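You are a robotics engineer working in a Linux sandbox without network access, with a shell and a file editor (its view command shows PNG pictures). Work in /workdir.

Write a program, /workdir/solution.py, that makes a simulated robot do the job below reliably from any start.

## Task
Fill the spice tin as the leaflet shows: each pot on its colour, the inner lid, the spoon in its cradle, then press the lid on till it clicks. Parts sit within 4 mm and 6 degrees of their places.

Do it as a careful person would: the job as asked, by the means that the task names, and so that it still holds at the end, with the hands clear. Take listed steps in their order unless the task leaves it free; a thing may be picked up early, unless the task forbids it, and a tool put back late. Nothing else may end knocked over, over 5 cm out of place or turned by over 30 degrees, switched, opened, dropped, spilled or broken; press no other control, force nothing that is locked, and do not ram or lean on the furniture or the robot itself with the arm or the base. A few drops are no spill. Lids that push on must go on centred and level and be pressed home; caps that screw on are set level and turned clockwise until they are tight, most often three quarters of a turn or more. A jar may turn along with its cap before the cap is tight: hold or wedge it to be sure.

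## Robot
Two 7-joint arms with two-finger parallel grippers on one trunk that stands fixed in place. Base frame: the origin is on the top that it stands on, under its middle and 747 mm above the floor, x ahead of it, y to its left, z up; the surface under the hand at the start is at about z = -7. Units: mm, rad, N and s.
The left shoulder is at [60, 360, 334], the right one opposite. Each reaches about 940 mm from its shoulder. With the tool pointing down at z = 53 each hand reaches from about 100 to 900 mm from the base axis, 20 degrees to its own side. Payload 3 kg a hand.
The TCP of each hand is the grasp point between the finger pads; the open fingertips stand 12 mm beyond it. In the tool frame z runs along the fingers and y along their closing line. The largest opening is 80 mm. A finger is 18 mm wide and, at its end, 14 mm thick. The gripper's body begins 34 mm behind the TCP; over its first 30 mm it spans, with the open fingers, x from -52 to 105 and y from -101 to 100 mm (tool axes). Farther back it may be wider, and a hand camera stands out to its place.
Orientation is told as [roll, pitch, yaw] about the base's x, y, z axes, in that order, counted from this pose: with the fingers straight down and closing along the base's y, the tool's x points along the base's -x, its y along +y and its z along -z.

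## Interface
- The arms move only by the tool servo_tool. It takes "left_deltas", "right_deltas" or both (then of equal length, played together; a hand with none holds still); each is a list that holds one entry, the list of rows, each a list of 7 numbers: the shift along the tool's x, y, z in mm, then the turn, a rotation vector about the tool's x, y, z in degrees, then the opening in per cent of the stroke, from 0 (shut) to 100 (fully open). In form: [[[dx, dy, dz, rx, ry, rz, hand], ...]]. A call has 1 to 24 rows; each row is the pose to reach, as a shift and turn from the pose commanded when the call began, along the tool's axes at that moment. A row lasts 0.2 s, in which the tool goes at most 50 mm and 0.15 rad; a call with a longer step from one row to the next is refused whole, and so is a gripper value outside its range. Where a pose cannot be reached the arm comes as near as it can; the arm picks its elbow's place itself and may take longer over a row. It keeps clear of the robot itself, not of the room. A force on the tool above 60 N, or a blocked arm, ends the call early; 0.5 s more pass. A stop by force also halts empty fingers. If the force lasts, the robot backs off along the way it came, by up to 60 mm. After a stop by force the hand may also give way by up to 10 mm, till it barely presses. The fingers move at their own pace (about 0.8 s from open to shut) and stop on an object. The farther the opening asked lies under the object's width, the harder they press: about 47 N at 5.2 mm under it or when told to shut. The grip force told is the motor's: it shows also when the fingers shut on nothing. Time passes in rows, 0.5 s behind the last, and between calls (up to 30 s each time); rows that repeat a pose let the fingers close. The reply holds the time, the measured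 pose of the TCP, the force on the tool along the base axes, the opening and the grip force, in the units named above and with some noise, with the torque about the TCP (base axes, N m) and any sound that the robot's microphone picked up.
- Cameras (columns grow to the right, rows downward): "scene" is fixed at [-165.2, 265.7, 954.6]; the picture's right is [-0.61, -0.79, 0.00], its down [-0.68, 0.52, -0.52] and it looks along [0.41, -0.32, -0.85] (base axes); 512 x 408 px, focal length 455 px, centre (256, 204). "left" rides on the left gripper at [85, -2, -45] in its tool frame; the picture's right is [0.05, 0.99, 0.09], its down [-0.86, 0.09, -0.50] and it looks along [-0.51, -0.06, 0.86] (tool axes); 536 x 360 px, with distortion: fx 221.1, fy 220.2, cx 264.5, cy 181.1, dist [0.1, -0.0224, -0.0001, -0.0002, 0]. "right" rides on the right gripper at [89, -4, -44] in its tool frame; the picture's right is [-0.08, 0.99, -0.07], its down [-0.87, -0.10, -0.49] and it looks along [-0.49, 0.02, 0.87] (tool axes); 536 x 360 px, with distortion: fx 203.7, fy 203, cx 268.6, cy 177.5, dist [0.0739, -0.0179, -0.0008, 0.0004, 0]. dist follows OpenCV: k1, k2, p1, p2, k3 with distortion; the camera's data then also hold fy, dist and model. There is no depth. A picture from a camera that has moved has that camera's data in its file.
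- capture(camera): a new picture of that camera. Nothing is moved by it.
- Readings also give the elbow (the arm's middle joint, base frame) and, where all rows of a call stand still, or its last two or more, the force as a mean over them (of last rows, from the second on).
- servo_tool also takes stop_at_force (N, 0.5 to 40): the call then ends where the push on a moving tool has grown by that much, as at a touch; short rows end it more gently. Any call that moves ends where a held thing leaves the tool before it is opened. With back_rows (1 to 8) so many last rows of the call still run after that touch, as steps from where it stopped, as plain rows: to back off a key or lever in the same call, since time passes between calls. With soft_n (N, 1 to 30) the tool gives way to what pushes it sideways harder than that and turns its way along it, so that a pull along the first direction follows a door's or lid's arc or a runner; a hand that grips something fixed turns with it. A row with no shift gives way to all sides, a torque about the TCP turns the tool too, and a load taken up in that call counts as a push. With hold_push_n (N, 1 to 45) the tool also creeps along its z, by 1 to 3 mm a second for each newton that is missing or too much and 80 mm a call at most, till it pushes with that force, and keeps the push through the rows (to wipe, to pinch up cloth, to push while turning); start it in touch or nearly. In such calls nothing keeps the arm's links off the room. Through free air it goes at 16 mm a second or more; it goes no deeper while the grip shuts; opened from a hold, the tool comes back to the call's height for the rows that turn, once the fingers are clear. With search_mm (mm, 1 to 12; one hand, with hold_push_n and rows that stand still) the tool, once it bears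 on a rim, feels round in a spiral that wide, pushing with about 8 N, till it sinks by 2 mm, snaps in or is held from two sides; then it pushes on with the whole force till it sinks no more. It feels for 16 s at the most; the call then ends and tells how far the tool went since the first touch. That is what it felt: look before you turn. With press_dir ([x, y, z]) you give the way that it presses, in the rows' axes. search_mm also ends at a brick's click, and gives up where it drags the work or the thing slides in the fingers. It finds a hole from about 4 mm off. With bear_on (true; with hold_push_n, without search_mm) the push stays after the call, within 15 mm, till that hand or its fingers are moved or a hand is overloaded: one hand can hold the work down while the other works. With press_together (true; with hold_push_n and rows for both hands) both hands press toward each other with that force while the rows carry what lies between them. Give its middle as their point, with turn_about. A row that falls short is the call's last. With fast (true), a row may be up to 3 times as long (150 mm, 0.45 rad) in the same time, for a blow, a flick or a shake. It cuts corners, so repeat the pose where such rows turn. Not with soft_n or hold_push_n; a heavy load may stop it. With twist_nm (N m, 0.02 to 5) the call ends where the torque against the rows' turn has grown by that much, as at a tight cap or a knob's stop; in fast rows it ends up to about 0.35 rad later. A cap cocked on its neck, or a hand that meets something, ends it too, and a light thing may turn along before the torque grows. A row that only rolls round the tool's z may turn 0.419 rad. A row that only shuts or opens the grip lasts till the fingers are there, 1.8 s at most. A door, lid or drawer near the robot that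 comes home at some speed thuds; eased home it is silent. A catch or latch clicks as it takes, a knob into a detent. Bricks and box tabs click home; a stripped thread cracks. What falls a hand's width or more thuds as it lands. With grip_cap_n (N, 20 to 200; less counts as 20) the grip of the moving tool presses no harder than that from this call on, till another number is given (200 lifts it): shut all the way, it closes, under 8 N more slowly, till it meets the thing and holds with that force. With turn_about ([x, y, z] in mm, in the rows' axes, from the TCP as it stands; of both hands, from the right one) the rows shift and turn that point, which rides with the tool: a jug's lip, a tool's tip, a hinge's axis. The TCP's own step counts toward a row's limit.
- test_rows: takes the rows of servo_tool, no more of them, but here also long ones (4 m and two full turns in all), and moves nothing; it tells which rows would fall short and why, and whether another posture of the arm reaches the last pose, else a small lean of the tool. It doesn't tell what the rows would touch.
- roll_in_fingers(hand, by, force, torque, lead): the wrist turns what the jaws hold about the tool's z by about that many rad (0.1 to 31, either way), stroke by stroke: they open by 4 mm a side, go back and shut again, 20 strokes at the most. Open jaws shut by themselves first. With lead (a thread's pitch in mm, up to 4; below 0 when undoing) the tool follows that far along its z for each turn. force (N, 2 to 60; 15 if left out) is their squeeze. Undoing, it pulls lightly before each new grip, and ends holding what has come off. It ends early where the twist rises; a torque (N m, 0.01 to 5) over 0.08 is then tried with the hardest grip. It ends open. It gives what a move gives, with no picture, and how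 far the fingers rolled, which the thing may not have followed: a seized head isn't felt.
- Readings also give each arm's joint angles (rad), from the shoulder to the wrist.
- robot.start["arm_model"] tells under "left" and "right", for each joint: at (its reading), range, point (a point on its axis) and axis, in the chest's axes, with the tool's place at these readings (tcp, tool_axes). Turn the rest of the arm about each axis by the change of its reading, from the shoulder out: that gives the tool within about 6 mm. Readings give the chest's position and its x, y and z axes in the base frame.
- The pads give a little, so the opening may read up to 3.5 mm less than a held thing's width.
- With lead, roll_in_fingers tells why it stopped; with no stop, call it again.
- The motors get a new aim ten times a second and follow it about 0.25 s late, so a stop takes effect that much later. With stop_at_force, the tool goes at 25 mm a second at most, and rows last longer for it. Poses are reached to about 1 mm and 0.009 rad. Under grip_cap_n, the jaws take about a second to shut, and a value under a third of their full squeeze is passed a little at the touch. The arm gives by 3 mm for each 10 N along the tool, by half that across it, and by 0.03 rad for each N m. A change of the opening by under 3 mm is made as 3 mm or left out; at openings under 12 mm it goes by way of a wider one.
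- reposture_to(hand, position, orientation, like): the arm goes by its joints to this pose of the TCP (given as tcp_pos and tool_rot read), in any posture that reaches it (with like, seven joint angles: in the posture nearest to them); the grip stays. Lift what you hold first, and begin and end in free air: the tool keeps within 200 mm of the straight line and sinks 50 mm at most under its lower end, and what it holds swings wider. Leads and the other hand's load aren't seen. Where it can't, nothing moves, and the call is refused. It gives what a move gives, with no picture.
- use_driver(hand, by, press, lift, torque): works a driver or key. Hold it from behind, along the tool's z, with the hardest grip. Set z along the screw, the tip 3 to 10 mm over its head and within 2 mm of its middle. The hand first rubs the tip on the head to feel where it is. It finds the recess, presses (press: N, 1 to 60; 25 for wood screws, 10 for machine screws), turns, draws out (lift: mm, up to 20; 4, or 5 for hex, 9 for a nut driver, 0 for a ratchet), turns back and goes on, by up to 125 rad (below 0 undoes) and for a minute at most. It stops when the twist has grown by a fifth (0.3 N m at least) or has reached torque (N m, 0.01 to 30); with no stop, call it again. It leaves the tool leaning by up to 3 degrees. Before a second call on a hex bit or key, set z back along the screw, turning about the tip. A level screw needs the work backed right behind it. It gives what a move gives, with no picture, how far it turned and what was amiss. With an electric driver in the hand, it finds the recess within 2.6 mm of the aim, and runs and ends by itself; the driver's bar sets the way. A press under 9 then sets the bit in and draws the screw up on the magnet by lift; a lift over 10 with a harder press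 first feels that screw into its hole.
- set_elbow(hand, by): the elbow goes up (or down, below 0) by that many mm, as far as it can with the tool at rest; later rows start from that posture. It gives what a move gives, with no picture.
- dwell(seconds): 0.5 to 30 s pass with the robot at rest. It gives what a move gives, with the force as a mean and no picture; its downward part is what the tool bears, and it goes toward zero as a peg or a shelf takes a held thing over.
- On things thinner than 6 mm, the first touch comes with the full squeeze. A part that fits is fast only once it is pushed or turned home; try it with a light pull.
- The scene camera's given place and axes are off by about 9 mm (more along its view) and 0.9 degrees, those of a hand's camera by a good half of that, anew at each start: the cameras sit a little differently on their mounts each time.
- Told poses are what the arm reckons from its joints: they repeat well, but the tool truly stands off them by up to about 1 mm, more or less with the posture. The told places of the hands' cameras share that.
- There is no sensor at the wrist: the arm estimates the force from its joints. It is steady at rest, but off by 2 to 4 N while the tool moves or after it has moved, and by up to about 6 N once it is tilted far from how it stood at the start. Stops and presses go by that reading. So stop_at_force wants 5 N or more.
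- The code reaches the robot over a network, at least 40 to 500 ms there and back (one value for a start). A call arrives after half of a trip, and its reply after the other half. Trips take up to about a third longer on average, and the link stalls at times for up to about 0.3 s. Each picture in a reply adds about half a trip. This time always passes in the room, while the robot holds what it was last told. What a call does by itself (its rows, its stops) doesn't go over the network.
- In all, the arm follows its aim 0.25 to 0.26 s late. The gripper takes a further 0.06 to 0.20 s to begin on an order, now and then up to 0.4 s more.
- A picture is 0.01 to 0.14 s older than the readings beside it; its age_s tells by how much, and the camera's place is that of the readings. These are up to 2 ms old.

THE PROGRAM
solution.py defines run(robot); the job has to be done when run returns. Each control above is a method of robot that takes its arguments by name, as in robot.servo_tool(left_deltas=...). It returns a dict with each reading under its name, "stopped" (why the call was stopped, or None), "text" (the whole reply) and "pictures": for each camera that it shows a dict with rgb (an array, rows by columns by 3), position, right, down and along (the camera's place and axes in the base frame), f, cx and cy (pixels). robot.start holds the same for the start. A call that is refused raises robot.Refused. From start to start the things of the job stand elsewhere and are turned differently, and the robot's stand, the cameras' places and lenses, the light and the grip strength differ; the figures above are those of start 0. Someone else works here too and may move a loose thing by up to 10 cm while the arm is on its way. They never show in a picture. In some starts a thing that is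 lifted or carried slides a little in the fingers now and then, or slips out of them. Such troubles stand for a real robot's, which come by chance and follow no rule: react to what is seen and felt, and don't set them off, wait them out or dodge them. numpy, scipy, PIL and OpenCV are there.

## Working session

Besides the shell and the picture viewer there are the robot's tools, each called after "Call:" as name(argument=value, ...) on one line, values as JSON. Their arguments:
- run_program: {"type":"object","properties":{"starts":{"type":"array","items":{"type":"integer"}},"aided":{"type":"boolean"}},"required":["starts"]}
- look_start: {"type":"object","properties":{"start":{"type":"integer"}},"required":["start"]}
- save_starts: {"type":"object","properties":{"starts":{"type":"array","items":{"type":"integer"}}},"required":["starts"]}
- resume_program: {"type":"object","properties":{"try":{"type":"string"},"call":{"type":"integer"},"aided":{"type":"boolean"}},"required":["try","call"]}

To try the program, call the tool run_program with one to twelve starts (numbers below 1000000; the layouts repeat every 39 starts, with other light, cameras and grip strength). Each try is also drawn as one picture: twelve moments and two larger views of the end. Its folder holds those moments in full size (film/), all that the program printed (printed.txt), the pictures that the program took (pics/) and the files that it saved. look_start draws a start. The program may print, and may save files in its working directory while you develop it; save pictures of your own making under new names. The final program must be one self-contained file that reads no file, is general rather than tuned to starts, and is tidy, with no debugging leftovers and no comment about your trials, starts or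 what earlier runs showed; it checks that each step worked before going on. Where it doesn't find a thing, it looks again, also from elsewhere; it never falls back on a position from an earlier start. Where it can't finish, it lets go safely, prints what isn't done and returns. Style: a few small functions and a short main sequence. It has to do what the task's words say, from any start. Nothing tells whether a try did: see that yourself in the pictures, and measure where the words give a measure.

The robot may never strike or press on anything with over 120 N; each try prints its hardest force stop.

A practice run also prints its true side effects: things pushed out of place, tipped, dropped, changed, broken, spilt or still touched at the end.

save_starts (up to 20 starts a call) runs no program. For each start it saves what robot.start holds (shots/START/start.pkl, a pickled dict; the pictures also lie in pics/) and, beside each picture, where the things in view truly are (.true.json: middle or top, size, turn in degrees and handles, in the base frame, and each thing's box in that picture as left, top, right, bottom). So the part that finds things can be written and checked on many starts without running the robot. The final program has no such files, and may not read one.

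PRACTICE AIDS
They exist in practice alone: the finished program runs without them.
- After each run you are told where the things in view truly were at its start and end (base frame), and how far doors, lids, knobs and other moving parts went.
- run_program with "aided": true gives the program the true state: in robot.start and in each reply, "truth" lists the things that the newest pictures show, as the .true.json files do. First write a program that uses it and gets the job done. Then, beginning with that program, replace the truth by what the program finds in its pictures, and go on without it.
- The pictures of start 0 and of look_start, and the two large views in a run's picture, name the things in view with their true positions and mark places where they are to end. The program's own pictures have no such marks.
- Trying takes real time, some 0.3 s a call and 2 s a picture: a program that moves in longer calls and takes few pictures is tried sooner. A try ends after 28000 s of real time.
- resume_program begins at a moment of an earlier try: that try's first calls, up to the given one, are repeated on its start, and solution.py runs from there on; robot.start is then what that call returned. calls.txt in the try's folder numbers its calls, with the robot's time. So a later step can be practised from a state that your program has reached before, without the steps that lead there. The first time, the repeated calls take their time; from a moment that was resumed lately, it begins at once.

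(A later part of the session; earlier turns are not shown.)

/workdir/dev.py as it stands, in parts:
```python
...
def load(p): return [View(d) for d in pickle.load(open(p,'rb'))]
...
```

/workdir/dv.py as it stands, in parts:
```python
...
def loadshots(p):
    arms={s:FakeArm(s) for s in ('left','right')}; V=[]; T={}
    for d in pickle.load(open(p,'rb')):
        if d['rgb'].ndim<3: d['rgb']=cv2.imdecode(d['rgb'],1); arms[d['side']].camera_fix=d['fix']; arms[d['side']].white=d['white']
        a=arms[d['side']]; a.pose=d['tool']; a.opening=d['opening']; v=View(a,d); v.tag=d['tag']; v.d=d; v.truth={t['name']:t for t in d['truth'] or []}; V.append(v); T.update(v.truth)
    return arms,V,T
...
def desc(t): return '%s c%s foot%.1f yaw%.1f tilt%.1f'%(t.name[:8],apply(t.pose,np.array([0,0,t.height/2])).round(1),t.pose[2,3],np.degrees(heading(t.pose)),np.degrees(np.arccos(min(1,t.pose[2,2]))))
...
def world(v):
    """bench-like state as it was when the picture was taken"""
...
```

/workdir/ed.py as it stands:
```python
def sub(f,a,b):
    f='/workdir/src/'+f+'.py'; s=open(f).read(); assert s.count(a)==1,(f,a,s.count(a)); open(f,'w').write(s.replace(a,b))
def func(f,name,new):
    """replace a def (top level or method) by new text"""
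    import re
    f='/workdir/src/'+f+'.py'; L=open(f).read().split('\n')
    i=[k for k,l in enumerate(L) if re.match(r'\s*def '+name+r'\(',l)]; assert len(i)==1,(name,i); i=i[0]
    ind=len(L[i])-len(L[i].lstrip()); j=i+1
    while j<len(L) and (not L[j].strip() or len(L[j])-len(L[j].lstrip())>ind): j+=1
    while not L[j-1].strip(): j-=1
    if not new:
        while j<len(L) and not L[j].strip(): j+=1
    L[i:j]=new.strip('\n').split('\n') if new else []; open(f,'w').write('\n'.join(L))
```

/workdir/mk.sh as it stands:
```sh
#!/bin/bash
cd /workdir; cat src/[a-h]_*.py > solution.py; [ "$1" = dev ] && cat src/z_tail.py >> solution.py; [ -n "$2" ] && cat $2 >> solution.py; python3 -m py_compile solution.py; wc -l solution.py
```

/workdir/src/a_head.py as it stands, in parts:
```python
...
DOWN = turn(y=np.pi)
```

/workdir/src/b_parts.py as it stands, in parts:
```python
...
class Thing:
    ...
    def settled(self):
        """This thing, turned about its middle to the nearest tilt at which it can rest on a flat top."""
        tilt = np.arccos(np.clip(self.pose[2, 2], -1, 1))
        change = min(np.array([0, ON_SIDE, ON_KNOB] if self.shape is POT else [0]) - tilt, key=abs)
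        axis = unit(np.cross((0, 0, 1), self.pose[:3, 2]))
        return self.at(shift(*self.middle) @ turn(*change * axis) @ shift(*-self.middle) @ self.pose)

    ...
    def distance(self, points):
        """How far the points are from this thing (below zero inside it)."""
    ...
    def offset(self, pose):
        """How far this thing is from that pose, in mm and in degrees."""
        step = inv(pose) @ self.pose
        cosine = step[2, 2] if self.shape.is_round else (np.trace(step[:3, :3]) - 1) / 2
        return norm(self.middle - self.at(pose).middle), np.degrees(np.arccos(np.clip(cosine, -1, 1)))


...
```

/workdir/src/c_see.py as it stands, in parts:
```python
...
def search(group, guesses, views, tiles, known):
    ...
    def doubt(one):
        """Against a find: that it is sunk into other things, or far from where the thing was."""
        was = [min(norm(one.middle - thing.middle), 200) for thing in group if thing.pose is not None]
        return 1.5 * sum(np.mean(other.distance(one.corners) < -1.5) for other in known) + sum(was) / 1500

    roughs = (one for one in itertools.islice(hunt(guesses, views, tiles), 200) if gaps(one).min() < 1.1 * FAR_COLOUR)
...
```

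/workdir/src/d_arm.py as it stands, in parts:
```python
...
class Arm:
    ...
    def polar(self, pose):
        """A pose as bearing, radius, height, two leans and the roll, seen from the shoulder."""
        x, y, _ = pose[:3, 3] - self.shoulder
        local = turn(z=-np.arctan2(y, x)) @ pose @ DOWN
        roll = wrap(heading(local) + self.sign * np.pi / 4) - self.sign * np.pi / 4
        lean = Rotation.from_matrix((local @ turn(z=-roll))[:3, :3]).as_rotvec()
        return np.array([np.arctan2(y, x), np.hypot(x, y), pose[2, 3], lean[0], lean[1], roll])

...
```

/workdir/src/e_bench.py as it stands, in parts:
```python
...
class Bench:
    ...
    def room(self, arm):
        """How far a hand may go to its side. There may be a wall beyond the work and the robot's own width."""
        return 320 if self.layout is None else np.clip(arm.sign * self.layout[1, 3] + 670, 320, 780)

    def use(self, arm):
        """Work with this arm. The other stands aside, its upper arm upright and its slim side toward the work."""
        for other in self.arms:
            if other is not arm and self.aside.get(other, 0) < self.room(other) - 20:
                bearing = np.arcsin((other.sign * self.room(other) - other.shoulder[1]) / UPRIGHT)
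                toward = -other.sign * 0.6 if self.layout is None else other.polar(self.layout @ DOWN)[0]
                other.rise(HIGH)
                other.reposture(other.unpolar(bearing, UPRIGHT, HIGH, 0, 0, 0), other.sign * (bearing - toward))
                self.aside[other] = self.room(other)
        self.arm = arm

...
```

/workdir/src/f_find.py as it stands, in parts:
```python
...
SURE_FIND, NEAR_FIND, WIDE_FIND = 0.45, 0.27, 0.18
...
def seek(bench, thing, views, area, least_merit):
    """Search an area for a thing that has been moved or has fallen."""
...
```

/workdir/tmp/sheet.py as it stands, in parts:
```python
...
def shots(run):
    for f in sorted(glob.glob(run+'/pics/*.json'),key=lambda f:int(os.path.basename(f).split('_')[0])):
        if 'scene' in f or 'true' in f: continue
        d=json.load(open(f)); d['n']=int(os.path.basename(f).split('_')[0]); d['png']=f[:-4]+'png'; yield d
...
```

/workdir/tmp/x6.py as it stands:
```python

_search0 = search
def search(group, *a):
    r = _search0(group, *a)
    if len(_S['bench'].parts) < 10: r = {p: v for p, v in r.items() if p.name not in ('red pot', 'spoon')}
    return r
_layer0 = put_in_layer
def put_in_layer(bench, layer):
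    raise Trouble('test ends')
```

```bash
cd /workdir && ls runs | tail -12; cat runs/038_start27/calls.txt | tail -30 | cut -c1-400; tail -30 runs/038_start27/log.txt | cut -c1-600; cat src/z_tail.py
```

```text
035_start1033
035_start1034
035_start1035
036_start1025
036_start1029
037_start1025
038_start112
038_start13
038_start14
038_start175
038_start27
038_start35
118 169.0 s test_rows
119 173.3 s servo_tool
120 173.5 s capture
121 173.9 s test_rows
122 177.0 s servo_tool
123 177.2 s capture
124 177.6 s test_rows
125 183.1 s servo_tool
126 185.1 s servo_tool
127 185.3 s capture
128 185.8 s test_rows
129 187.1 s servo_tool
130 189.8 s reposture_to
131 191.8 s reposture_to
132 192.0 s test_rows
133 193.9 s servo_tool
134 194.2 s capture
135 194.5 s test_rows
136 197.6 s servo_tool
137 197.9 s capture
138 198.2 s test_rows
139 202.5 s servo_tool
140 202.7 s capture
141 203.1 s test_rows
142 206.2 s servo_tool
143 206.4 s capture
144 224.6 s servo_tool
145 224.8 s capture
146 225.1 s test_rows
147 226.2 s servo_tool
 165.9      servo r [350.4 -47.8 304.2] rot [-0. 23. 52.] F [ 0.7 -1.6  1.3] w 80.1 q [ 0.5 -0.1  0.3  2.2 -0.   1.4 -0.1] hardest press of base, trunk or arm so far: 32 N | stops so far: 1
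 168.4      servo r [247.4  35.6 219.9] rot [ 0. 20. 21.] F [ 0.9 -1.6  1.6] w 80.1 q [ 0.6 -0.   0.4  2.4  0.3  1.1  0.5] hardest press of base, trunk or arm so far: 32 N | stops so far: 1
 173.3      servo r [421.8   4.5 218. ] rot [  0.   6. 140.] F [-0.4 -0.8  1.2] w 80.1 q [ 0.5  0.1  0.3  2.3 -0.2  0.8 -1.5] hardest press of base, trunk or arm so far: 32 N | stops so far: 1
 177.0      servo r [270.2 218.1 219. ] rot [   0.    6. -167.] F [0.2 0.  0.4] w 80.1 q [ 0.7  0.3  0.5  2.  -0.4  0.8 -1.9] hardest press of base, trunk or arm so far: 32 N | stops so far: 1
 183.1      servo r [339.5 217.3 217.7] rot [ 3.  3. 26.] F [-0.7  0.3  1.4] w 80.1 q [1.  0.4 0.1 1.8 0.  0.9 0.6] hardest press of base, trunk or arm so far: 32 N | stops so far: 1
 185.1      servo r [358.9 218.1 218.8] rot [  0.   6. -15.] F [-0.6  0.   2.1] w 80.1 q [1.  0.4 0.  1.8 0.1 1.  1.3] hardest press of base, trunk or arm so far: 32 N | stops so far: 1
 187.1      servo r [358.5 217.5 319.7] rot [  0.   6. -15.] F [ 0.9 -0.1  2.1] w 80.1 q [1.  0.3 0.  1.6 0.1 1.2 1.3] hardest press of base, trunk or arm so far: 32 N | stops so far: 1
 189.8      repos r [ 568.3 -319.9  319.6] rot [0. 0. 5.] F [ 1.1 -1.3  2. ] w 80.1 q [ 1.3 -0.2 -1.1  2.2 -0.2  1.   0.2] hardest press of base, trunk or arm so far: 32 N | stops so far: 1
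 191.8      repos l [280.6 669.7 319.9] rot [ 0. -0. 12.] F [-0.4  0.9  0. ] w 80.1 q [-1.  -0.5  0.   2.6  0.   1.  -0.8] hardest press of base, trunk or arm so far: 32 N | stops so far: 1
 193.9      servo l [252.8 632.2 220.8] rot [ 0. 20. 11.] F [0.6 1.5 1.5] w 80.1 q [-1.  -0.3  0.1  2.7 -0.2  1.1 -0.5] hardest press of base, trunk or arm so far: 32 N | stops so far: 1
 197.6      servo l [394.2 591.4 218.3] rot [ 0.  6. 84.] F [-0.5  1.3  0.5] w 80.1 q [-1.  -0.2  0.4  2.6  0.2  0.8  0.7] hardest press of base, trunk or arm so far: 32 N | stops so far: 1
 202.5      servo l [204.6 823.7 217.6] rot [  0.   6. -22.] F [ 1.2 -0.5  0. ] w 80.1 q [-1.1 -0.  -0.1  2.4 -0.1  0.7 -1.5] hardest press of base, trunk or arm so far: 32 N | stops so far: 1
 206.2      servo l [394.8 845.  217.9] rot [ -0.   6. -82.] F [-0.4  0.1  0.1] w 80.1 q [-1.   0.2  0.1  2.1 -0.1  0.7 -2.3] hardest press of base, trunk or arm so far: 32 N | stops so far: 1
 206.2   SEEK #38 True spoon c[221.5 220.9  17.7] yaw-91.8 tilt0.0 ERR [-0.5 -0.1  0.7] dyaw -0.8 ttilt 0 (16.9s)
 206.2 FOUND
         found tin c[306.  428.8  45. ] yaw-90.5 tilt0.0 ERR [-0.  -0.2  0. ] dyaw 0.5 ttilt 0
         found purple pot c[351.4 686.7  33.8] yaw1.4 tilt0.0 ERR [-0.6 -0.3 -0.2] ttilt 0
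         found red pot MISSING TRUE [411.0, 572.0, 34.0] tilt 0
         found yellow pot c[235.2 730.1  33.8] yaw-0.1 tilt0.0 ERR [-0.8 -0.9 -0.2] ttilt 0
         found orange pot c[438.8 755.4  33.8] yaw6.8 tilt0.0 ERR [-0.2  0.4 -0.2] ttilt 0
         found green pot c[447.7 658.1  33.8] yaw6.3 tilt0.0 ERR [-1.3  0.1 -0.2] ttilt 0
         found blue pot c[227.1 611.1  33.8] yaw-1.1 tilt0.0 ERR [-0.9  0.1 -0.2] ttilt 0
         found black pot c[318.7 817.5  21.8] yaw-2.1 tilt0.0 ERR [-0.3  0.5 -1.2] ttilt 0
         found inner lid c[417.6 227.6  15.7] yaw72.8 tilt0.0 ERR [-0.4  0.6 -0.3] dyaw -0.2 ttilt 0
         found spoon c[221.5 220.9  17.7] yaw-91.8 tilt0.0 ERR [-0.5 -0.1  0.7] dyaw -0.8 ttilt 0
         found lid c[236.8 -31.4  27.9] yaw20.9 tilt5.8 ERR [-1.2  0.6 -0.1] ttilt 5 (77.5s)
 206.2 TROUBLE test ends
 224.6      servo l [394.5 842.6 242.6] rot [ -0.   6. -82.] F [-0.2  0.  -0.7] w 80.1 q [-1.   0.2  0.1  2.1 -0.1  0.8 -2.3] hardest press of base, trunk or arm so far: 32 N | stops so far: 1
 226.2      servo l [395.1 841.8 320.5] rot [ -0.   6. -82.] F [0.8 0.  0.4] w 80.1 q [-1.   0.1  0.1  2.  -0.1  1.  -2.3] hardest press of base, trunk or arm so far: 32 N | stops so far: 1
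 226.2 END cpu 77.864496409


# ======== development log
import pickle as _pk, time as _tm, traceback as _tb
np.set_printoptions(precision=1, suppress=True, linewidth=200)
_LOG = open('log.txt', 'w'); _S = dict(clock=0, truth={}, shots=[], bench=None)
def _log(*a): print('%6.1f' % _S['clock'], *a, file=_LOG, flush=True)
def _desc(t): return '%s c%s yaw%.1f tilt%.1f' % (t.name, t.middle, np.degrees(heading(t.pose)), np.degrees(np.arccos(min(1, t.pose[2, 2])))) if t.pose is not None else t.name + ' MISSING'
def _true(t):
    n = {'tin': 'steel spice tin', 'lid': 'spice tin lid', 'inner lid': 'flat inner lid', 'spoon': 'brass spice spoon'}.get(t.name, t.name.replace(' pot', ' spice pot'))
    x = _S['truth'].get(n)
    if not x: return ''
    if t.pose is None: return 'TRUE %s tilt %s' % (x['centre'], x['tilt'])
    return 'ERR %s%s ttilt %s' % (t.middle - x['centre'], '' if t.shape.is_round else ' dyaw %.1f' % np.degrees(wrap(heading(t.pose) - np.radians(x['yaw']))), x['tilt'])
def _extra(r): return ' | '.join(l for l in r['text'].split('\n') if not l.startswith(('left_', 'right_', 'chest', 'left joints', 'right joints', 'clock')))[:230].replace('the force on the tool changed by as much as was asked; the commanded pose now lies on the row\'s line, as far along as the tool got', 'TOUCH')
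class _Spy:
    def __init__(s, r): s.r = r; s.start = r.start; s.Refused = r.Refused
    def __getattr__(s, name):
        def call(**k):
            try: r = getattr(s.r, name)(**k)
            except s.Refused as e: _log('   REFUSED', name, e); raise
            _S['clock'] = r.get('clock', _S['clock'])
            side = k.get('hand') or k.get('camera') or ('left' if 'left_deltas' in k else 'right')
            if name == 'capture':
                _S['truth'].update({t['name']: t for t in r.get('truth') or []})
                b = _S['bench']; a = [a for a in b.arms if a.side == side][0]
                d = dict(r['pictures'][side], side=side, tool=a.pose, opening=a.opening, truth=r.get('truth'), tag=_S['clock'], fix=a.camera_fix, white=a.white,
                         things={t.name: t.pose for t in [b.tin] + b.parts if t}, scale=b.tin and b.tin.scale, seated=[t.name for t in b.seated], layout=b.layout)
                d['rgb'] = cv2.imencode('.png', d['rgb'])[1]; _S['shots'].append(d)
            elif name == 'test_rows':
                if 'short' in r['text']: _log('     test', r['text'][:200])
            else:
                _log('    ', name[:5], side[0], np.array(r[side + '_tcp_pos']), 'rot', np.degrees(r[side + '_tool_rot']).round(), 'F', np.array(r[side + '_force']), 'w', r[side + '_opening'], 'q', np.array(r[side + '_joint angles']), _extra(r))
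            return r
        return call
def _wrap(name, before=None, after=None):
    f = globals()[name]
    def g(*a, **k):
        if before: _log(before(*a, **k))
        t0 = _tm.process_time(); r = f(*a, **k)
        if after: _log(after(r, *a, **k), '(%.1fs)' % (_tm.process_time() - t0))
        return r
    globals()[name] = g
_fit = refit
def refit(*a, **k):
    r = _fit(*a, **k); _S['score'] = r[1]; _S['mm'] = -1; return r
_mm = mismatch
def mismatch(*a):
    _S['mm'] = _mm(*a); return _S['mm']
_wrap('track', after=lambda r, b, t, *a, **k: '  track%s #%d %s sc%.2f mm%.2f %s %s' % (' held' * (t is b.arm.load), len(_S['shots']) - 1, 'ok' if r else 'LOST', _S['score'], _S['mm'], _desc(t), _true(t)))
_wrap('seek', after=lambda r, b, t, *a: '  SEEK #%d %s %s %s' % (len(_S['shots']) - 1, r, _desc(t), _true(t)))
_wrap('measure_tin', after=lambda r, *a: '  measure s%.3f sc%.2f %s %s' % (r[0].scale, r[1], _desc(r[0]), _true(r[0])))
_wrap('find_everything', after=lambda r, b: 'FOUND\n' + '\n'.join('         found %s %s' % (_desc(t), _true(t)) for t in [b.tin] + b.parts))
_wrap('put_in', before=lambda b, p, unsure: ('PUT ' if unsure or p.offset(b.goal(p))[0] > 3.3 else 'ok ') + p.name)
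_wrap('next_step', after=lambda r, b, p: '  move %s' % r.arm.side + ('' if r.stop is None else ' STOPOVER %s %s c%.0f' % (r.part.name[:3], r.stop[:3, 3], r.cost)))
_wrap('lower', after=lambda r, b, p, g, *a: '  lower %s dz %.1f' % ('ok' if r else 'JAM', p.pose[2, 3] - g[2, 3]))
_wrap('is_seated', after=lambda r, b, p: '  seated? %s %s' % (r, np.array(p.offset(b.goal(p)))))
def _tinit(s, m): Exception.__init__(s, m); _log('TROUBLE', m)
Trouble.__init__ = _tinit
_binit = Bench.__init__
def _bi(s, r): _binit(s, r); _S['bench'] = s
Bench.__init__ = _bi
_run = run
def run(robot):
    try: _run(_Spy(robot))
    except Exception: _log(_tb.format_exc()); print(_tb.format_exc()[-600:])
    _log('END cpu', _tm.process_time()); _pk.dump(_S['shots'], open('shots.pkl', 'wb'))
```

```bash
cd /workdir && grep -n "TROUBLE\|repos\|SEEK" runs/038_start27/log.txt | cut -c1-330; sed -n 1,40p runs/038_start27/log.txt | cut -c1-260
```

```text
2:   2.9      repos r [ 568.6 -321.   319.6] rot [-0. -0.  5.] F [ 0.9 -0.8  1.9] w 80.1 q [ 0.5 -0.1 -0.4  2.2 -0.1  1.   0. ] 
7:  15.5      repos l [568.1 319.9 320.1] rot [-0. -0. -5.] F [ 0.7 -0.9  0.8] w 80.1 q [ 0.5 -0.1 -0.4  2.2 -0.1  1.   0. ] 
8:  17.2      repos r [ 430.3 -275.2  320.1] rot [ 0. -0. -0.] F [ 1.7 -0.9  1.2] w 80.1 q [ 0.2 -0.5  0.   2.6  0.   1.   0.2] 
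13:  32.9      repos l [348.7 780.2 320.5] rot [ 0.  0. 55.] F [ 1.6  0.4 -0.6] w 80.1 q [-0.4 -0.1 -0.6  2.2 -0.1  1.   0.1] 
18:  48.4      repos r [ 568.2 -320.2  320.1] rot [0. 0. 5.] F [ 1.5 -0.3  1.9] w 80.1 q [ 1.3 -0.2 -1.1  2.2 -0.2  1.1  0.2] 
19:  50.5      repos l [438.  397.6 319.8] rot [ 0. -0. 51.] F [1.7 1.3 1.6] w 80.1 q [-0.1 -0.5  0.   2.6  0.   1.   0.8] 
35: 125.4      repos l [349.  780.2 320.2] rot [-0.  0. 55.] F [-0.2 -1.2  0.2] w 80.1 q [-0.4 -0.1 -0.6  2.2 -0.1  1.   0.1] 
36: 127.7      repos r [ 551.2 -308.5  320.4] rot [2. 0. 5.] F [-0.8  0.6  3.2] w 80.1 q [ 1.  -0.2 -0.9  2.3 -0.2  1.   0.2] the right forearm leant on something, up to 37 N | hardest press of base, trunk or arm so far: 32 N | stops so far: 1 | stopped (right hand): the arm was blocked (forearm on something outside); the comman
37: 127.7 TROUBLE the right arm stopped: stopped (right hand): the arm was blocked (forearm on something outside); the commanded pose is now the measured one
38: 130.1      repos l [430.4 274.2 320.5] rot [ 0.  0. -0.] F [-0.4  0.2  0.4] w 80.1 q [ 0.2 -0.5  0.   2.6  0.   1.   0.2] hardest press of base, trunk or arm so far: 32 N | stops so far: 1
46: 155.0      repos l [349.7 780.3 320. ] rot [ 0.  0. 55.] F [ 0.  -1.4 -0.3] w 80.1 q [-0.3 -0.1 -0.6  2.2 -0.1  1.   0.1] hardest press of base, trunk or arm so far: 32 N | stops so far: 1
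47: 157.4      repos r [ 430.3 -275.2  320.1] rot [-0.  0. -0.] F [ 0.2 -0.1  2.4] w 80.1 q [ 0.2 -0.5  0.   2.6  0.   1.   0.2] hardest press of base, trunk or arm so far: 32 N | stops so far: 1
57: 189.8      repos r [ 568.3 -319.9  319.6] rot [0. 0. 5.] F [ 1.1 -1.3  2. ] w 80.1 q [ 1.3 -0.2 -1.1  2.2 -0.2  1.   0.2] hardest press of base, trunk or arm so far: 32 N | stops so far: 1
58: 191.8      repos l [280.6 669.7 319.9] rot [ 0. -0. 12.] F [-0.4  0.9  0. ] w 80.1 q [-1.  -0.5  0.   2.6  0.   1.  -0.8] hardest press of base, trunk or arm so far: 32 N | stops so far: 1
63: 206.2   SEEK #38 True spoon c[221.5 220.9  17.7] yaw-91.8 tilt0.0 ERR [-0.5 -0.1  0.7] dyaw -0.8 ttilt 0 (16.9s)
76: 206.2 TROUBLE test ends
   1.0      servo r [485.   18.9 320. ] rot [0. 0. 0.] F [-0.1 -0.2 -1.1] w 80.1 q [ 0.7  0.1  0.1  2.  -0.   1.1  0.7] 
   2.9      repos r [ 568.6 -321.   319.6] rot [-0. -0.  5.] F [ 0.9 -0.8  1.9] w 80.1 q [ 0.5 -0.1 -0.4  2.2 -0.1  1.   0. ] 
   5.1      servo l [363.7 289.7 323.3] rot [ 0. 23.  0.] F [1.  1.6 1.2] w 80.1 q [-0.1 -0.5  0.3  2.5  0.2  1.5  0.1] 
   7.5      servo l [408.2 169.  245.7] rot [-0. 40. -1.] F [-1.3  1.2  1.5] w 80.1 q [-0.   0.1  0.4  2.2  0.2  1.5  0.3] 
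  11.2      servo l [350.   47.9 303.7] rot [  0.  23. -52.] F [0.2 0.5 0.6] w 80.1 q [ 0.2 -0.1  0.6  2.2  0.   1.4 -0.1] 
  12.9      servo l [350.3  48.3 319.8] rot [  0.  23. -51.] F [-0.9  0.4 -1. ] w 80.1 q [ 0.2 -0.1  0.6  2.2  0.   1.5 -0.1] 
  15.5      repos l [568.1 319.9 320.1] rot [-0. -0. -5.] F [ 0.7 -0.9  0.8] w 80.1 q [ 0.5 -0.1 -0.4  2.2 -0.1  1.   0. ] 
  17.2      repos r [ 430.3 -275.2  320.1] rot [ 0. -0. -0.] F [ 1.7 -0.9  1.2] w 80.1 q [ 0.2 -0.5  0.   2.6  0.   1.   0.2] 
  19.3      servo r [ 363.8 -289.7  323.1] rot [-0. 23.  0.] F [ 2.  -0.4  2. ] w 80.1 q [ 0.2 -0.5 -0.   2.5  0.1  1.5  0.2] 
  21.8      servo r [ 408.  -169.2  245.2] rot [-0. 40.  0.] F [-0.6 -2.9  1.9] w 80.1 q [0.3 0.1 0.1 2.2 0.2 1.5 0.3] 
  25.5      servo r [350.3 -47.6 303.5] rot [ 0. 23. 52.] F [ 0.5 -2.   1.1] w 80.1 q [ 0.5 -0.1  0.3  2.2 -0.   1.4 -0.1] 
  25.5   measure s1.051 sc0.80 tin c[305.8 428.3  45.4] yaw29.6 tilt0.0 ERR [-0.2 -0.7  0.4] dyaw 120.6 ttilt 0 (0.2s)
  32.9      repos l [348.7 780.2 320.5] rot [ 0.  0. 55.] F [ 1.6  0.4 -0.6] w 80.1 q [-0.4 -0.1 -0.6  2.2 -0.1  1.   0.1] 
  37.2      servo r [303.9 382.9 187. ] rot [-0. -8. 88.] F [ 1.9 -0.8  1.7] w 80.1 q [ 0.9  0.9  0.6  1.2 -0.5  1.  -0.1] 
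  39.7      servo r [315.2 385.1 186.8] rot [ -0.  -9. 103.] F [ 0.5 -0.8  1.9] w 80.1 q [ 0.8  1.   0.6  1.2 -0.5  1.  -0.4] 
  42.1      servo r [358.3 370.  171.1] rot [  0. -23. 133.] F [ 0.  -0.8  1.9] w 80.1 q [ 0.6  1.1  0.8  1.2 -0.4  1.  -1.1] 
  44.2      servo r [358.6 370.9 320.6] rot [  0. -23. 133.] F [ 0.4 -1.4  0.5] w 80.1 q [ 0.6  0.9  0.9  1.  -0.3  1.2 -1. ] 
  48.4      repos r [ 568.2 -320.2  320.1] rot [0. 0. 5.] F [ 1.5 -0.3  1.9] w 80.1 q [ 1.3 -0.2 -1.1  2.2 -0.2  1.1  0.2] 
  50.5      repos l [438.  397.6 319.8] rot [ 0. -0. 51.] F [1.7 1.3 1.6] w 80.1 q [-0.1 -0.5  0.   2.6  0.   1.   0.8] 
  52.6      servo l [368.  391.  323.1] rot [-0. 23. 52.] F [1.9 0.9 0.7] w 80.1 q [-0.1 -0.5 -0.1  2.6  0.2  1.4  0.6] 
  56.3      servo l [386.6 550.3 320.7] rot [ 0. 29.  0.] F [-0.9 -0.3  0.3] w 80.1 q [-0.1 -0.2 -0.3  2.3 -0.2  1.5 -0.3] 
  60.0      servo l [334.7 646.8 303.6] rot [ 0. 17. 69.] F [ 0.7 -0.8  1.3] w 80.1 q [-0.4 -0.3 -0.5  2.4 -0.   1.3  0.4] 
  62.9      servo l [329.6 442.4 190.3] rot [ 0. 20. 30.] F [ 0.6 -0.1  0.9] w 80.1 q [-0.1 -0.4 -0.2  2.8 -0.   1.   0.2] 
  66.6      servo l [330.3 413.8 191.3] rot [  0.  20. -30.] F [0.9 1.  1.6] w 80.1 q [ 0.1 -0.4 -0.2  2.9 -0.3  1.  -0.4] 
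  69.0      servo l [338.3 373.6 179.8] rot [ -0.  35. -60.] F [-0.1  0.2  0.2] w 80.1 q [ 0.2 -0.3 -0.   2.8 -0.5  1.1 -0.5] 
  69.0   measure s1.053 sc0.83 tin c[306.  428.8  45. ] yaw29.5 tilt0.0 ERR [-0.  -0.2  0. ] dyaw 120.5 ttilt 0 (1.0s)
 100.7      servo l [338.1 374.  239.9] rot [ -0.  34. -60.] F [-0.3  0.4 -0.7] w 80.1 q [ 0.2 -0.5 -0.   2.8 -0.4  1.3 -0.6] 
 104.1      servo l [364.7 289.7 322.3] rot [ 0. 23.  0.] F [ 0.2  1.5 -0.2] w 80.1 q [ 0.2 -0.5  0.   2.5  0.1  1.5  0.2] 
 106.7      servo l [407.7 169.  245.2] rot [-0. 40. -1.] F [-1.1  1.8  2.1] w 80.1 q [0.3 0.1 0.1 2.2 0.2 1.5 0.3] 
 110.3      servo l [350.7  47.7 303.3] rot [  0.  23. -51.] F [-0.3  1.  -0.7] w 80.1 q [ 0.5 -0.1  0.3  2.2 -0.   1.4 -0.1] 
 115.2      servo l [368.  390.8 322. ] rot [ 0. 23. 52.] F [ 1.  -1.2  1.3] w 80.1 q [-0.1 -0.5 -0.1  2.6  0.2  1.4  0.6] 
 118.9      servo l [386.4 549.9 321.2] rot [ 0. 28.  0.] F [ 0.3 -0.6  1.4] w 80.1 q [-0.1 -0.2 -0.3  2.3 -0.3  1.5 -0.3] 
 122.6      servo l [335.8 646.8 303. ] rot [ 0. 17. 68.] F [ 0.6 -1.1  0.3] w 80.1 q [-0.3 -0.3 -0.5  2.4 -0.   1.3  0.4] 
 124.0      servo l [335.4 646.6 319.3] rot [ 0. 17. 69.] F [ 0.9 -0.3  0.9] w 80.1 q [-0.3 -0.3 -0.5  2.4 -0.   1.3  0.4] 
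 125.4      repos l [349.  780.2 320.2] rot [-0.  0. 55.] F [-0.2 -1.2  0.2] w 80.1 q [-0.4 -0.1 -0.6  2.2 -0.1  1.   0.1] 
 127.7      repos r [ 551.2 -308.5  320.4] rot [2. 0. 5.] F [-0.8  0.6  3.2] w 80.1 q [ 1.  -0.2 -0.9  2.3 -0.2  1.   0.2] the right forearm leant on something, up to 37 N | hardest press of base, trunk or arm so far: 32 N | stops so far: 1 | stopped (right ha
 127.7 TROUBLE the right arm stopped: stopped (right hand): the arm was blocked (forearm on something outside); the commanded pose is now the measured one
 130.1      repos l [430.4 274.2 320.5] rot [ 0.  0. -0.] F [-0.4  0.2  0.4] w 80.1 q [ 0.2 -0.5  0.   2.6  0.   1.   0.2] hardest press of base, trunk or arm so far: 32 N | stops so far: 1
 132.2      servo l [364.  290.6 322.5] rot [-0. 23.  0.] F [ 1.2 -0.3  0.5] w 80.1 q [ 0.2 -0.5 -0.   2.5  0.1  1.5  0.2] hardest press of base, trunk or arm so far: 32 N | stops so far: 1
 135.4      servo l [407.3 170.  245. ] rot [ 0. 40. -0.] F [-0.6  2.   1.7] w 80.1 q [0.3 0.1 0.1 2.2 0.2 1.5 0.3] hardest press of base, trunk or arm so far: 32 N | stops so far: 1
```

```bash
cd /workdir && cat > tmp/e90.py <<'EOF'
from ed import *
sub('e_bench', """toward = -other.sign * 0.6 if self.layout is None else other.polar(self.layout @ DOWN)[0]""",
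 """toward = other.polar(self.layout @ DOWN)[0] if self.room(other) > 400 else -other.sign * 0.6""")
sub('c_see', '''        """Against a find: that it is sunk into other things, or far from where the thing was."""
        was = [min(norm(one.middle - thing.middle), 200) for thing in group if thing.pose is not None]
        return 1.5 * sum(np.mean(other.distance(one.corners) < -1.5) for other in known) + sum(was) / 1500
''', '''        """Against a find: that it is sunk into other things, leans on nothing, or is far from where the thing was."""
        spaces = [other.distance(one.corners) for other in known]
        is_afloat = one.offset(one.settled().pose)[1] > 20 and all(space.min() > 8 for space in spaces)
        was = [min(norm(one.middle - thing.middle), 200) for thing in group if thing.pose is not None]
        return 1.5 * sum(np.mean(space < -1.5) for space in spaces) + 0.15 * is_afloat + sum(was) / 1500
''')
EOF
PYTHONPATH=. python3 tmp/e90.py && ./mk.sh && cat tmp/v8.py; echo ----; cat tmp/s4.py; echo ----; cat tmp/par.sh; echo ---; cat tmp/v7.py
```

```text
1347 solution.py
import sys; sys.path.insert(0,'/workdir')
from dv import *
arms,V,T=loadshots('runs/038_start13/shots.pkl'); vs=V[35:55]; b=world(V[54]); p=b.T['spoon']; x=T['brass spice spoon']; c=x['centre']; known=b.known(p)
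t=p.at(shift(*c)@turn(z=np.radians(x['yaw']))@shift(z=-p.height/2)); one,sc=refit(t,vs,known); print(desc(one),sc,mismatch(one,p.colour,vs,known))
g=restings(p,b.layout[2,3]+np.array([-BOARD,2,10])); H=list(itertools.islice(hunt(g,vs,tiling(b.area)),200)); M=np.array([mismatch(h,p.colour,vs,known) for h in H])
print([(k,int((M[:k]<.77).sum()),desc(h),round(float(fit(h,vs,known)[1]),2)) for k,h in enumerate(H) if norm(h.middle-c)<25]); print([h.middle[:2].round().tolist() for h in H[:60:5]])
sheet([crop(v,one,known,250) for v in facing(vs,t.middle,5)],5)
----
"""replay the near searches of some runs"""
import sys; sys.path.insert(0,'/workdir')
from dv import *
k=0
for run in sorted(sum((glob.glob('runs/%s*'%a) for a in sys.argv[2:]),[])):
    L=re.findall(r'SEEK #(\d+) (\w+) (.*?) c\[.*ERR \[([^]]*)\]',open(run+'/log.txt').read())
    if not L: continue
    k+=1
    if k%2!=int(sys.argv[1]): continue
    arms,V,T=loadshots(run+'/shots.pkl'); out=run[5:]; last=None
    for i,ok,n,e in L:
        i=int(i); skip=last=='False'; last=ok
        if skip: continue
        b=world(V[i]); p=b.T[n]; t=[x for x in (tru(v,n) for v in V[i-3:i+1]) if x]
        if not t: continue
        s=p.middle[:2]; t0=time.process_time(); r=seek(b,p,V[i-3:i+1],(s-180,s+180),0.27)
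        out+=' | %s %s%.0f>%s%.0f t%d %.0fs'%(n[:3],ok[0],np.abs(np.array(e.split(),float)).max(),'FT'[int(r)],np.abs(p.middle-t[-1]['centre']).max(),t[-1]['tilt'],time.process_time()-t0)
    print(out,flush=True)
----
#!/bin/bash
cd /workdir; export OMP_NUM_THREADS=1; f=$1; shift
python3 $f 0 "$@" > tmp/o0.txt 2>&1 & python3 $f 1 "$@" > tmp/o1.txt 2>&1; wait; cat tmp/o0.txt tmp/o1.txt
---
"""the wide search on survey pictures alone: tilted pots, the black pot, the spoon"""
import sys; sys.path.insert(0,'/workdir')
from dv import *
seen=set(); runs=[]
for r in sum((sorted(glob.glob('runs/%s_*'%a)) for a in '036 032 030 029 028 027'.split()),[]):
    k=int(r.split('start')[1])%39
    if k not in seen: seen.add(k); runs.append(r)
for run in runs[int(sys.argv[1])::2]:
    arms,V,T=loadshots(run+'/shots.pkl'); n0=next(i for i,v in enumerate(V) if len(v.d['things'])>3)
    b=world(V[n0]); vs=[v for v in V[:n0] if norm(apply(v.pose,np.array([0,0,220.]))-b.tin.middle)>50]; out='%s n%d'%(run[14:],len(vs))
    for p in b.parts:
        t=[tru(v,p.name) for v in V[:n0] if tru(v,p.name)]
        if t and (p.shape is SPOON or p.name=='black pot' or t[0]['tilt']>6 ):
            was,p.pose=p.pose,None; t0=time.process_time(); r=seek(b,p,vs,b.area,WIDE_FIND)
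            e=norm(p.middle-t[0]['centre']) if r else -1
            if not 0<=e<8: out+=' [%s t%d %s e%.0f]'%(p.name[:3],t[0]['tilt'],t[0]['centre'][:2],e)
            else: out+=' ok'
            p.pose=was
    print(out,end=' | ',flush=True)
print()
```

```bash
cd /workdir && cat > tmp/v9.py <<'EOF'
import sys; sys.path.insert(0,'/workdir')
from dv import *
arms,V,T=loadshots('runs/038_start13/shots.pkl'); vs=V[35:55]; b=world(V[54]); p=b.T['spoon']; x=T['brass spice spoon']; c=x['centre']
p.pose=None; print(seek(b,p,vs,b.area,WIDE_FIND), desc(p), c)
EOF
python3 tmp/v9.py; ls runs | cut -c1-3 | uniq -c | tail -14 | tr '\n' ' '; time timeout 560 tmp/par.sh tmp/s4.py 030 032 036 037
```

```text
True spoon c[ 235.5 -287.1   19.2] foot15.0 yaw-91.2 tilt0.0 [237.0, -285.0, 20.0]
      1 025       1 026      10 027      10 028      12 029      12 030       1 031       8 032      12 033      12 034      12 035       2 036       1 037       6 038 030_start107 | spo T1>T1 t0 4s | spo T1>T1 t0 4s
030_start113 | bla T0>T0 t0 1s
030_start120 | inn T0>T1 t0 5s
030_start124 | ora T0>T0 t90 10s | ora T1>T1 t0 1s | spo T0>T0 t0 4s | spo T2>T2 t0 4s | spo T0>T0 t0 4s | spo T2>T2 t0 4s | spo T3>T3 t0 4s | spo T0>T1 t0 4s | spo T2>T2 t0 4s | spo T2>T2 t0 4s | spo T2>T2 t0 4s
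030_start134 | blu T1>T1 t0 1s | blu T0>T0 t0 1s | spo T0>T0 t0 8s | spo T1>T1 t0 7s
030_start143 | red T13>T13 t90 35s | red T1>T1 t90 33s | red T0>T1 t0 2s | yel T1>T1 t0 2s
032_start160 | pur T1>T1 t0 1s | yel T1>T1 t0 1s | yel T1>T1 t0 1s | inn T0>T0 t25 11s | spo T1>T1 t0 3s
032_start165 | red T1>T1 t0 2s
Traceback (most recent call last):
  File "/workdir/tmp/s4.py", line 16, in <module>
    s=p.middle[:2]; t0=time.process_time(); r=seek(b,p,V[i-3:i+1],(s-180,s+180),0.27)
      ^^^^^^^^
  File "/workdir/src/b_parts.py", line 94, in middle
    return apply(self.pose, np.array([0, 0, self.height / 2]))
  File "/workdir/src/a_head.py", line 40, in apply
    return points @ pose[:3, :3].T + pose[:3, 3]
                    ~~~~^^^^^^^^
TypeError: 'NoneType' object is not subscriptable
030_start102 | lid T0>T0 t0 1s
030_start112 | ora T1>T1 t0 2s
030_start115 | yel T2>T2 t0 1s
030_start121 | spo T0>T0 t0 23s
030_start132 | lid T2>T2 t5 1s
030_start140 | ora T2>T2 t0 1s
032_start157 | bla T1>T1 t0 1s | inn T1>T1 t0 5s | inn T1>T1 t0 5s
032_start163 | spo T0>T0 t0 4s
032_start170 | red T0>T0 t17 2s
Traceback (most recent call last):
  File "/workdir/tmp/s4.py", line 6, in <module>
    L=re.findall(r'SEEK #(\d+) (\w+) (.*?) c\[.*ERR \[([^]]*)\]',open(run+'/log.txt').read())
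                                                                 ~~~~^^^^^^^^^^^^^^^^
FileNotFoundError: [Errno 2] No such file or directory: 'runs/037_start1025/log.txt'
real	2m53.231s
user	3m41.508s
sys	0m1.677s
```

```bash
cd /workdir && python3 - <<'EOF'
import glob,json
R={}
for d in glob.glob('shots/*'):
    k=int(d.split('/')[1])
    for f in glob.glob(d+'/pics/*scene*.true.json'):
        j=json.load(open(f)); L=j if isinstance(j,list) else j.get('things') or list(j.values())[0]
        for t in L:
            if t['name']=='steel spice tin': R[k%39]=t.get('centre') or t.get('middle')
print(sorted(((v[1],k) for k,v in R.items())))
EOF
./mk.sh dev tmp/x6.py
```

```text
[(-98.0, 4), (-92.0, 21), (-91.0, 11), (-82.0, 0), (-82.0, 38), (-78.0, 13), (-74.0, 18), (-68.0, 1), (-68.0, 25), (-66.0, 37), (-61.0, 2), (-58.0, 16), (-52.0, 23), (-51.0, 30), (-49.0, 33), (-48.0, 20), (-40.0, 6), (-39.0, 19), (-38.0, 12), (-38.0, 14), (-28.0, 9), (-8.0, 8), (-6.0, 22), (8.0, 10), (161.0, 5), (190.0, 29), (260.0, 31), (306.0, 24), (319.0, 15), (342.0, 34), (349.0, 35), (429.0, 27)]
1423 solution.py
```

Call:
run_program(starts=[27,31,24,13], aided=true)

```text
start 27: the program ran to its end; ended at 294 s after 186 calls; force stops 0; side effects: none; picture: runs/039_start27/film.png
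truly, at the start (base frame, mm): yellow spice pot middle [236.0, 731.0, 34.0], turned -42.0 degrees; red spice pot middle [411.0, 572.0, 34.0], turned 106.0 degrees; green spice pot middle [449.0, 658.0, 34.0], turned 114.0 degrees; black spice pot middle [319.0, 817.0, 23.0], turned 178.0 degrees; blue spice pot middle [228.0, 611.0, 34.0], turned 103.0 degrees; orange spice pot middle [439.0, 755.0, 34.0], turned 120.0 degrees; purple spice pot middle [352.0, 687.0, 34.0], turned 80.0 degrees; flat inner lid middle [418.0, 227.0, 16.0], turned 73.0 degrees; brass spice spoon middle [222.0, 221.0, 17.0], turned -91.0 degrees; spice tin lid middle [238.0, -32.0, 28.0], turned 26.0 degrees; steel spice tin middle [306.0, 429.0, 45.0], turned -91.0 degrees; white prep board middle [335.0, 349.0, 4.0], turned -91.0 degrees; leaflet middle [620.0, 346.0, 128.0], turned -91.0 degrees
truly, at the end (base frame, mm): yellow spice pot middle [236.0, 731.0, 34.0], turned -42.0 degrees; red spice pot middle [411.0, 572.0, 34.0], turned 106.0 degrees; green spice pot middle [449.0, 658.0, 34.0], turned 114.0 degrees; black spice pot middle [319.0, 817.0, 23.0], turned 178.0 degrees; blue spice pot middle [228.0, 611.0, 34.0], turned 103.0 degrees; orange spice pot middle [439.0, 755.0, 34.0], turned 120.0 degrees; purple spice pot middle [352.0, 687.0, 34.0], turned 80.0 degrees; flat inner lid middle [418.0, 227.0, 16.0], turned 73.0 degrees; brass spice spoon middle [222.0, 221.0, 17.0], turned -91.0 degrees; spice tin lid middle [238.0, -32.0, 28.0], turned 26.0 degrees; green t-shirt middle [394.0, -317.0, -2.0], its own corners (two of the hem, then the upper outer ends) [[241.0, -520.0, -3.0], [542.0, -523.0, -2.0], [625.0, -218.0, -2.0], [164.0, -213.0, -2.0]], the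 middle of its top edge [395.0, -136.0, -3.0], 100% lying open
Stopped: test ends. Not put in: purple pot, red pot, yellow pot, orange pot, green pot, blue pot, black pot, inner lid, spoon, lid.

start 31: the program ran to its end; ended at 353 s after 194 calls; force stops 0; side effects: none; picture: runs/039_start31/film.png
truly, at the start (base frame, mm): yellow spice pot middle [443.0, 630.0, 31.0], turned 36.0 degrees; red spice pot middle [254.0, 515.0, 36.0], turned -168.0 degrees; green spice pot middle [397.0, 490.0, 36.0], turned 95.0 degrees; black spice pot middle [330.0, 643.0, 24.0], turned -165.0 degrees; blue spice pot middle [464.0, 263.0, 36.0], turned -37.0 degrees; purple spice pot middle [309.0, 398.0, 36.0], turned -160.0 degrees; flat inner lid middle [392.0, 72.0, 19.0], turned -177.0 degrees; brass spice spoon middle [239.0, 56.0, 21.0], turned -86.0 degrees; spice tin lid middle [170.0, -114.0, 29.0], turned -175.0 degrees; leaflet middle [622.0, 203.0, 131.0], turned -86.0 degrees; white prep board middle [338.0, 186.0, 8.0], turned -86.0 degrees; steel spice tin middle [306.0, 260.0, 46.0], turned -86.0 degrees
truly, at the end (base frame, mm): yellow spice pot middle [443.0, 630.0, 31.0], turned 36.0 degrees; red spice pot middle [254.0, 515.0, 36.0], turned -168.0 degrees; green spice pot middle [397.0, 490.0, 36.0], turned 95.0 degrees; black spice pot middle [330.0, 643.0, 24.0], turned -165.0 degrees; blue spice pot middle [464.0, 263.0, 36.0], turned -37.0 degrees; orange spice pot middle [137.0, 529.0, 30.0], turned 73.0 degrees; purple spice pot middle [309.0, 398.0, 36.0], turned -160.0 degrees; flat inner lid middle [392.0, 72.0, 19.0], turned -177.0 degrees; brass spice spoon middle [239.0, 56.0, 21.0], turned -86.0 degrees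; spice tin lid middle [170.0, -114.0, 29.0], turned -175.0 degrees; green t-shirt middle [444.0, -474.0, 1.0], its own corners (two of the hem, then the upper outer ends) [[306.0, -688.0, 0.0], [607.0, -669.0, 1.0], [668.0, -359.0, 2.0], [208.0, -387.0, 2.0]], the middle of its top edge [433.0, -294.0, 0.0], 100% lying open
Stopped: test ends. Not put in: purple pot, red pot, yellow pot, orange pot, green pot, blue pot, black pot, inner lid, spoon, lid.

start 24: the program ran to its end; ended at 288 s after 185 calls; force stops 0; side effects: none; picture: runs/039_start24/film.png
truly, at the start (base frame, mm): yellow spice pot middle [428.0, 699.0, 18.0], turned -122.0 degrees; red spice pot middle [482.0, 584.0, 29.0], turned 19.0 degrees; green spice pot middle [177.0, 597.0, 29.0], turned 6.0 degrees; black spice pot middle [483.0, 451.0, 29.0], turned 63.0 degrees; blue spice pot middle [384.0, 572.0, 29.0], turned -177.0 degrees; orange spice pot middle [188.0, 483.0, 29.0], turned 170.0 degrees; purple spice pot middle [479.0, 326.0, 29.0], turned 120.0 degrees; flat inner lid middle [431.0, 118.0, 13.0], turned 69.0 degrees; spice tin lid middle [300.0, -173.0, 25.0], turned -178.0 degrees; leaflet middle [640.0, 241.0, 126.0], turned -88.0 degrees; white prep board middle [355.0, 229.0, 2.0], turned -88.0 degrees; steel spice tin middle [323.0, 306.0, 39.0], turned -88.0 degrees
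truly, at the end (base frame, mm): yellow spice pot middle [428.0, 699.0, 18.0], turned -122.0 degrees; red spice pot middle [482.0, 584.0, 29.0], turned 19.0 degrees; green spice pot middle [177.0, 597.0, 29.0], turned 6.0 degrees; black spice pot middle [483.0, 451.0, 29.0], turned 63.0 degrees; blue spice pot middle [384.0, 572.0, 29.0], turned -177.0 degrees; orange spice pot middle [188.0, 483.0, 29.0], turned 170.0 degrees; purple spice pot middle [479.0, 326.0, 29.0], turned 120.0 degrees; flat inner lid middle [431.0, 118.0, 13.0], turned 69.0 degrees; spice tin lid middle [300.0, -173.0, 25.0], turned -178.0 degrees; green t-shirt middle [447.0, -433.0, -5.0], its own corners (two of the hem, then the upper outer ends) [[305.0, -643.0, -5.0], [606.0, -631.0, -4.0], [673.0, -322.0, -4.0], [213.0, -341.0, -4.0]], the middle of its top edge [440.0, -253.0, -5.0], 100% lying open
Stopped: test ends. Not put in: purple pot, red pot, yellow pot, orange pot, green pot, blue pot, black pot, inner lid, spoon, lid.

start 13: the program ran to its end; ended at 351 s after 191 calls; force stops 0; side effects: none; picture: runs/039_start13/film.png
truly, at the start (base frame, mm): yellow spice pot middle [376.0, 242.0, 36.0], turned 151.0 degrees; green spice pot middle [463.0, -39.0, 36.0], turned -90.0 degrees; black spice pot middle [492.0, 49.0, 36.0], turned -144.0 degrees; blue spice pot middle [498.0, 155.0, 36.0], turned -81.0 degrees; purple spice pot middle [461.0, 255.0, 36.0], turned -179.0 degrees; flat inner lid middle [397.0, -290.0, 18.0], turned -109.0 degrees; brass spice spoon middle [237.0, -285.0, 20.0], turned -91.0 degrees; spice tin lid middle [287.0, -569.0, 32.0], turned 113.0 degrees; leaflet middle [637.0, -163.0, 130.0], turned -91.0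 degrees; steel spice tin middle [324.0, -78.0, 47.0], turned -91.0 degrees; white prep board middle [352.0, -158.0, 6.0], turned -91.0 degrees
truly, at the end (base frame, mm): yellow spice pot middle [376.0, 242.0, 36.0], turned 151.0 degrees; red spice pot middle [230.0, 138.0, 36.0], turned 71.0 degrees; green spice pot middle [463.0, -39.0, 36.0], turned -90.0 degrees; black spice pot middle [492.0, 49.0, 36.0], turned -144.0 degrees; blue spice pot middle [498.0, 155.0, 36.0], turned -81.0 degrees; orange spice pot middle [171.0, 239.0, 31.0], turned -83.0 degrees; purple spice pot middle [461.0, 255.0, 36.0], turned -179.0 degrees; flat inner lid middle [397.0, -290.0, 18.0], turned -109.0 degrees; brass spice spoon middle [237.0, -285.0, 20.0], turned -91.0 degrees; spice tin lid middle [287.0, -569.0, 32.0], turned 113.0 degrees; white spoon middle [563.0, 769.0, 8.0], turned -78.0 degrees; wooden tasting tray middle [574.0, 779.0, 8.0], turned -93.0 degrees; blue ramekin middle [668.0, 853.0, 24.0], turned -91.0 degrees
Stopped: test ends. Not put in: purple pot, red pot, yellow pot, orange pot, green pot, blue pot, black pot, inner lid, spoon, lid.
```

```bash
cd /workdir; for s in 27 31 24 13; do echo == $s; grep "TROUBLE\|SEEK\|MISSING\|leant" runs/039_start$s/log.txt | cut -c1-200; done; ./mk.sh; awk 'length>120' solution.py | wc -l; cp -r src src_bak39; cp solution.py tmp/solution_039.py
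```

```text
== 27
 180.0   SEEK #31 True red pot c[409.8 571.8  33.8] yaw14.4 tilt0.0 ERR [-1.2 -0.2 -0.2] ttilt 0 (6.7s)
 274.9   SEEK #48 True spoon c[221.3 220.7  17.6] yaw-92.1 tilt0.0 ERR [-0.7 -0.3  0.6] dyaw -1.1 ttilt 0 (15.4s)
 274.9 TROUBLE test ends
== 31
 223.1   SEEK #33 True red pot c[253.9 514.9  35.4] yaw2.4 tilt0.0 ERR [-0.1 -0.1 -0.6] ttilt 0 (4.4s)
 329.4   SEEK #51 True spoon c[238.9  55.5  20.6] yaw-88.0 tilt0.0 ERR [-0.1 -0.5 -0.4] dyaw -2.0 ttilt 0 (18.9s)
 329.4 TROUBLE test ends
== 24
 182.6   SEEK #31 True red pot c[481.7 584.   29. ] yaw8.5 tilt0.0 ERR [-0.3  0.  -0. ] ttilt 0 (5.3s)
 268.5   SEEK #48 True spoon c[250.   98.5  14.5] yaw-89.7 tilt0.0 ERR [ 1.  -0.5 -0.5] dyaw -1.7 ttilt 0 (17.0s)
 268.5 TROUBLE test ends
== 13
 215.3   SEEK #35 True red pot c[229.9 137.2  35.4] yaw6.5 tilt0.0 ERR [-0.1 -0.8 -0.6] ttilt 0 (4.4s)
 317.3   SEEK #54 True spoon c[ 235.7 -286.6   17.9] yaw-93.1 tilt4.3 ERR [-1.3 -1.6 -2.1] dyaw -2.1 ttilt 0 (124.4s)
 317.3 TROUBLE test ends
1347 solution.py
0
```

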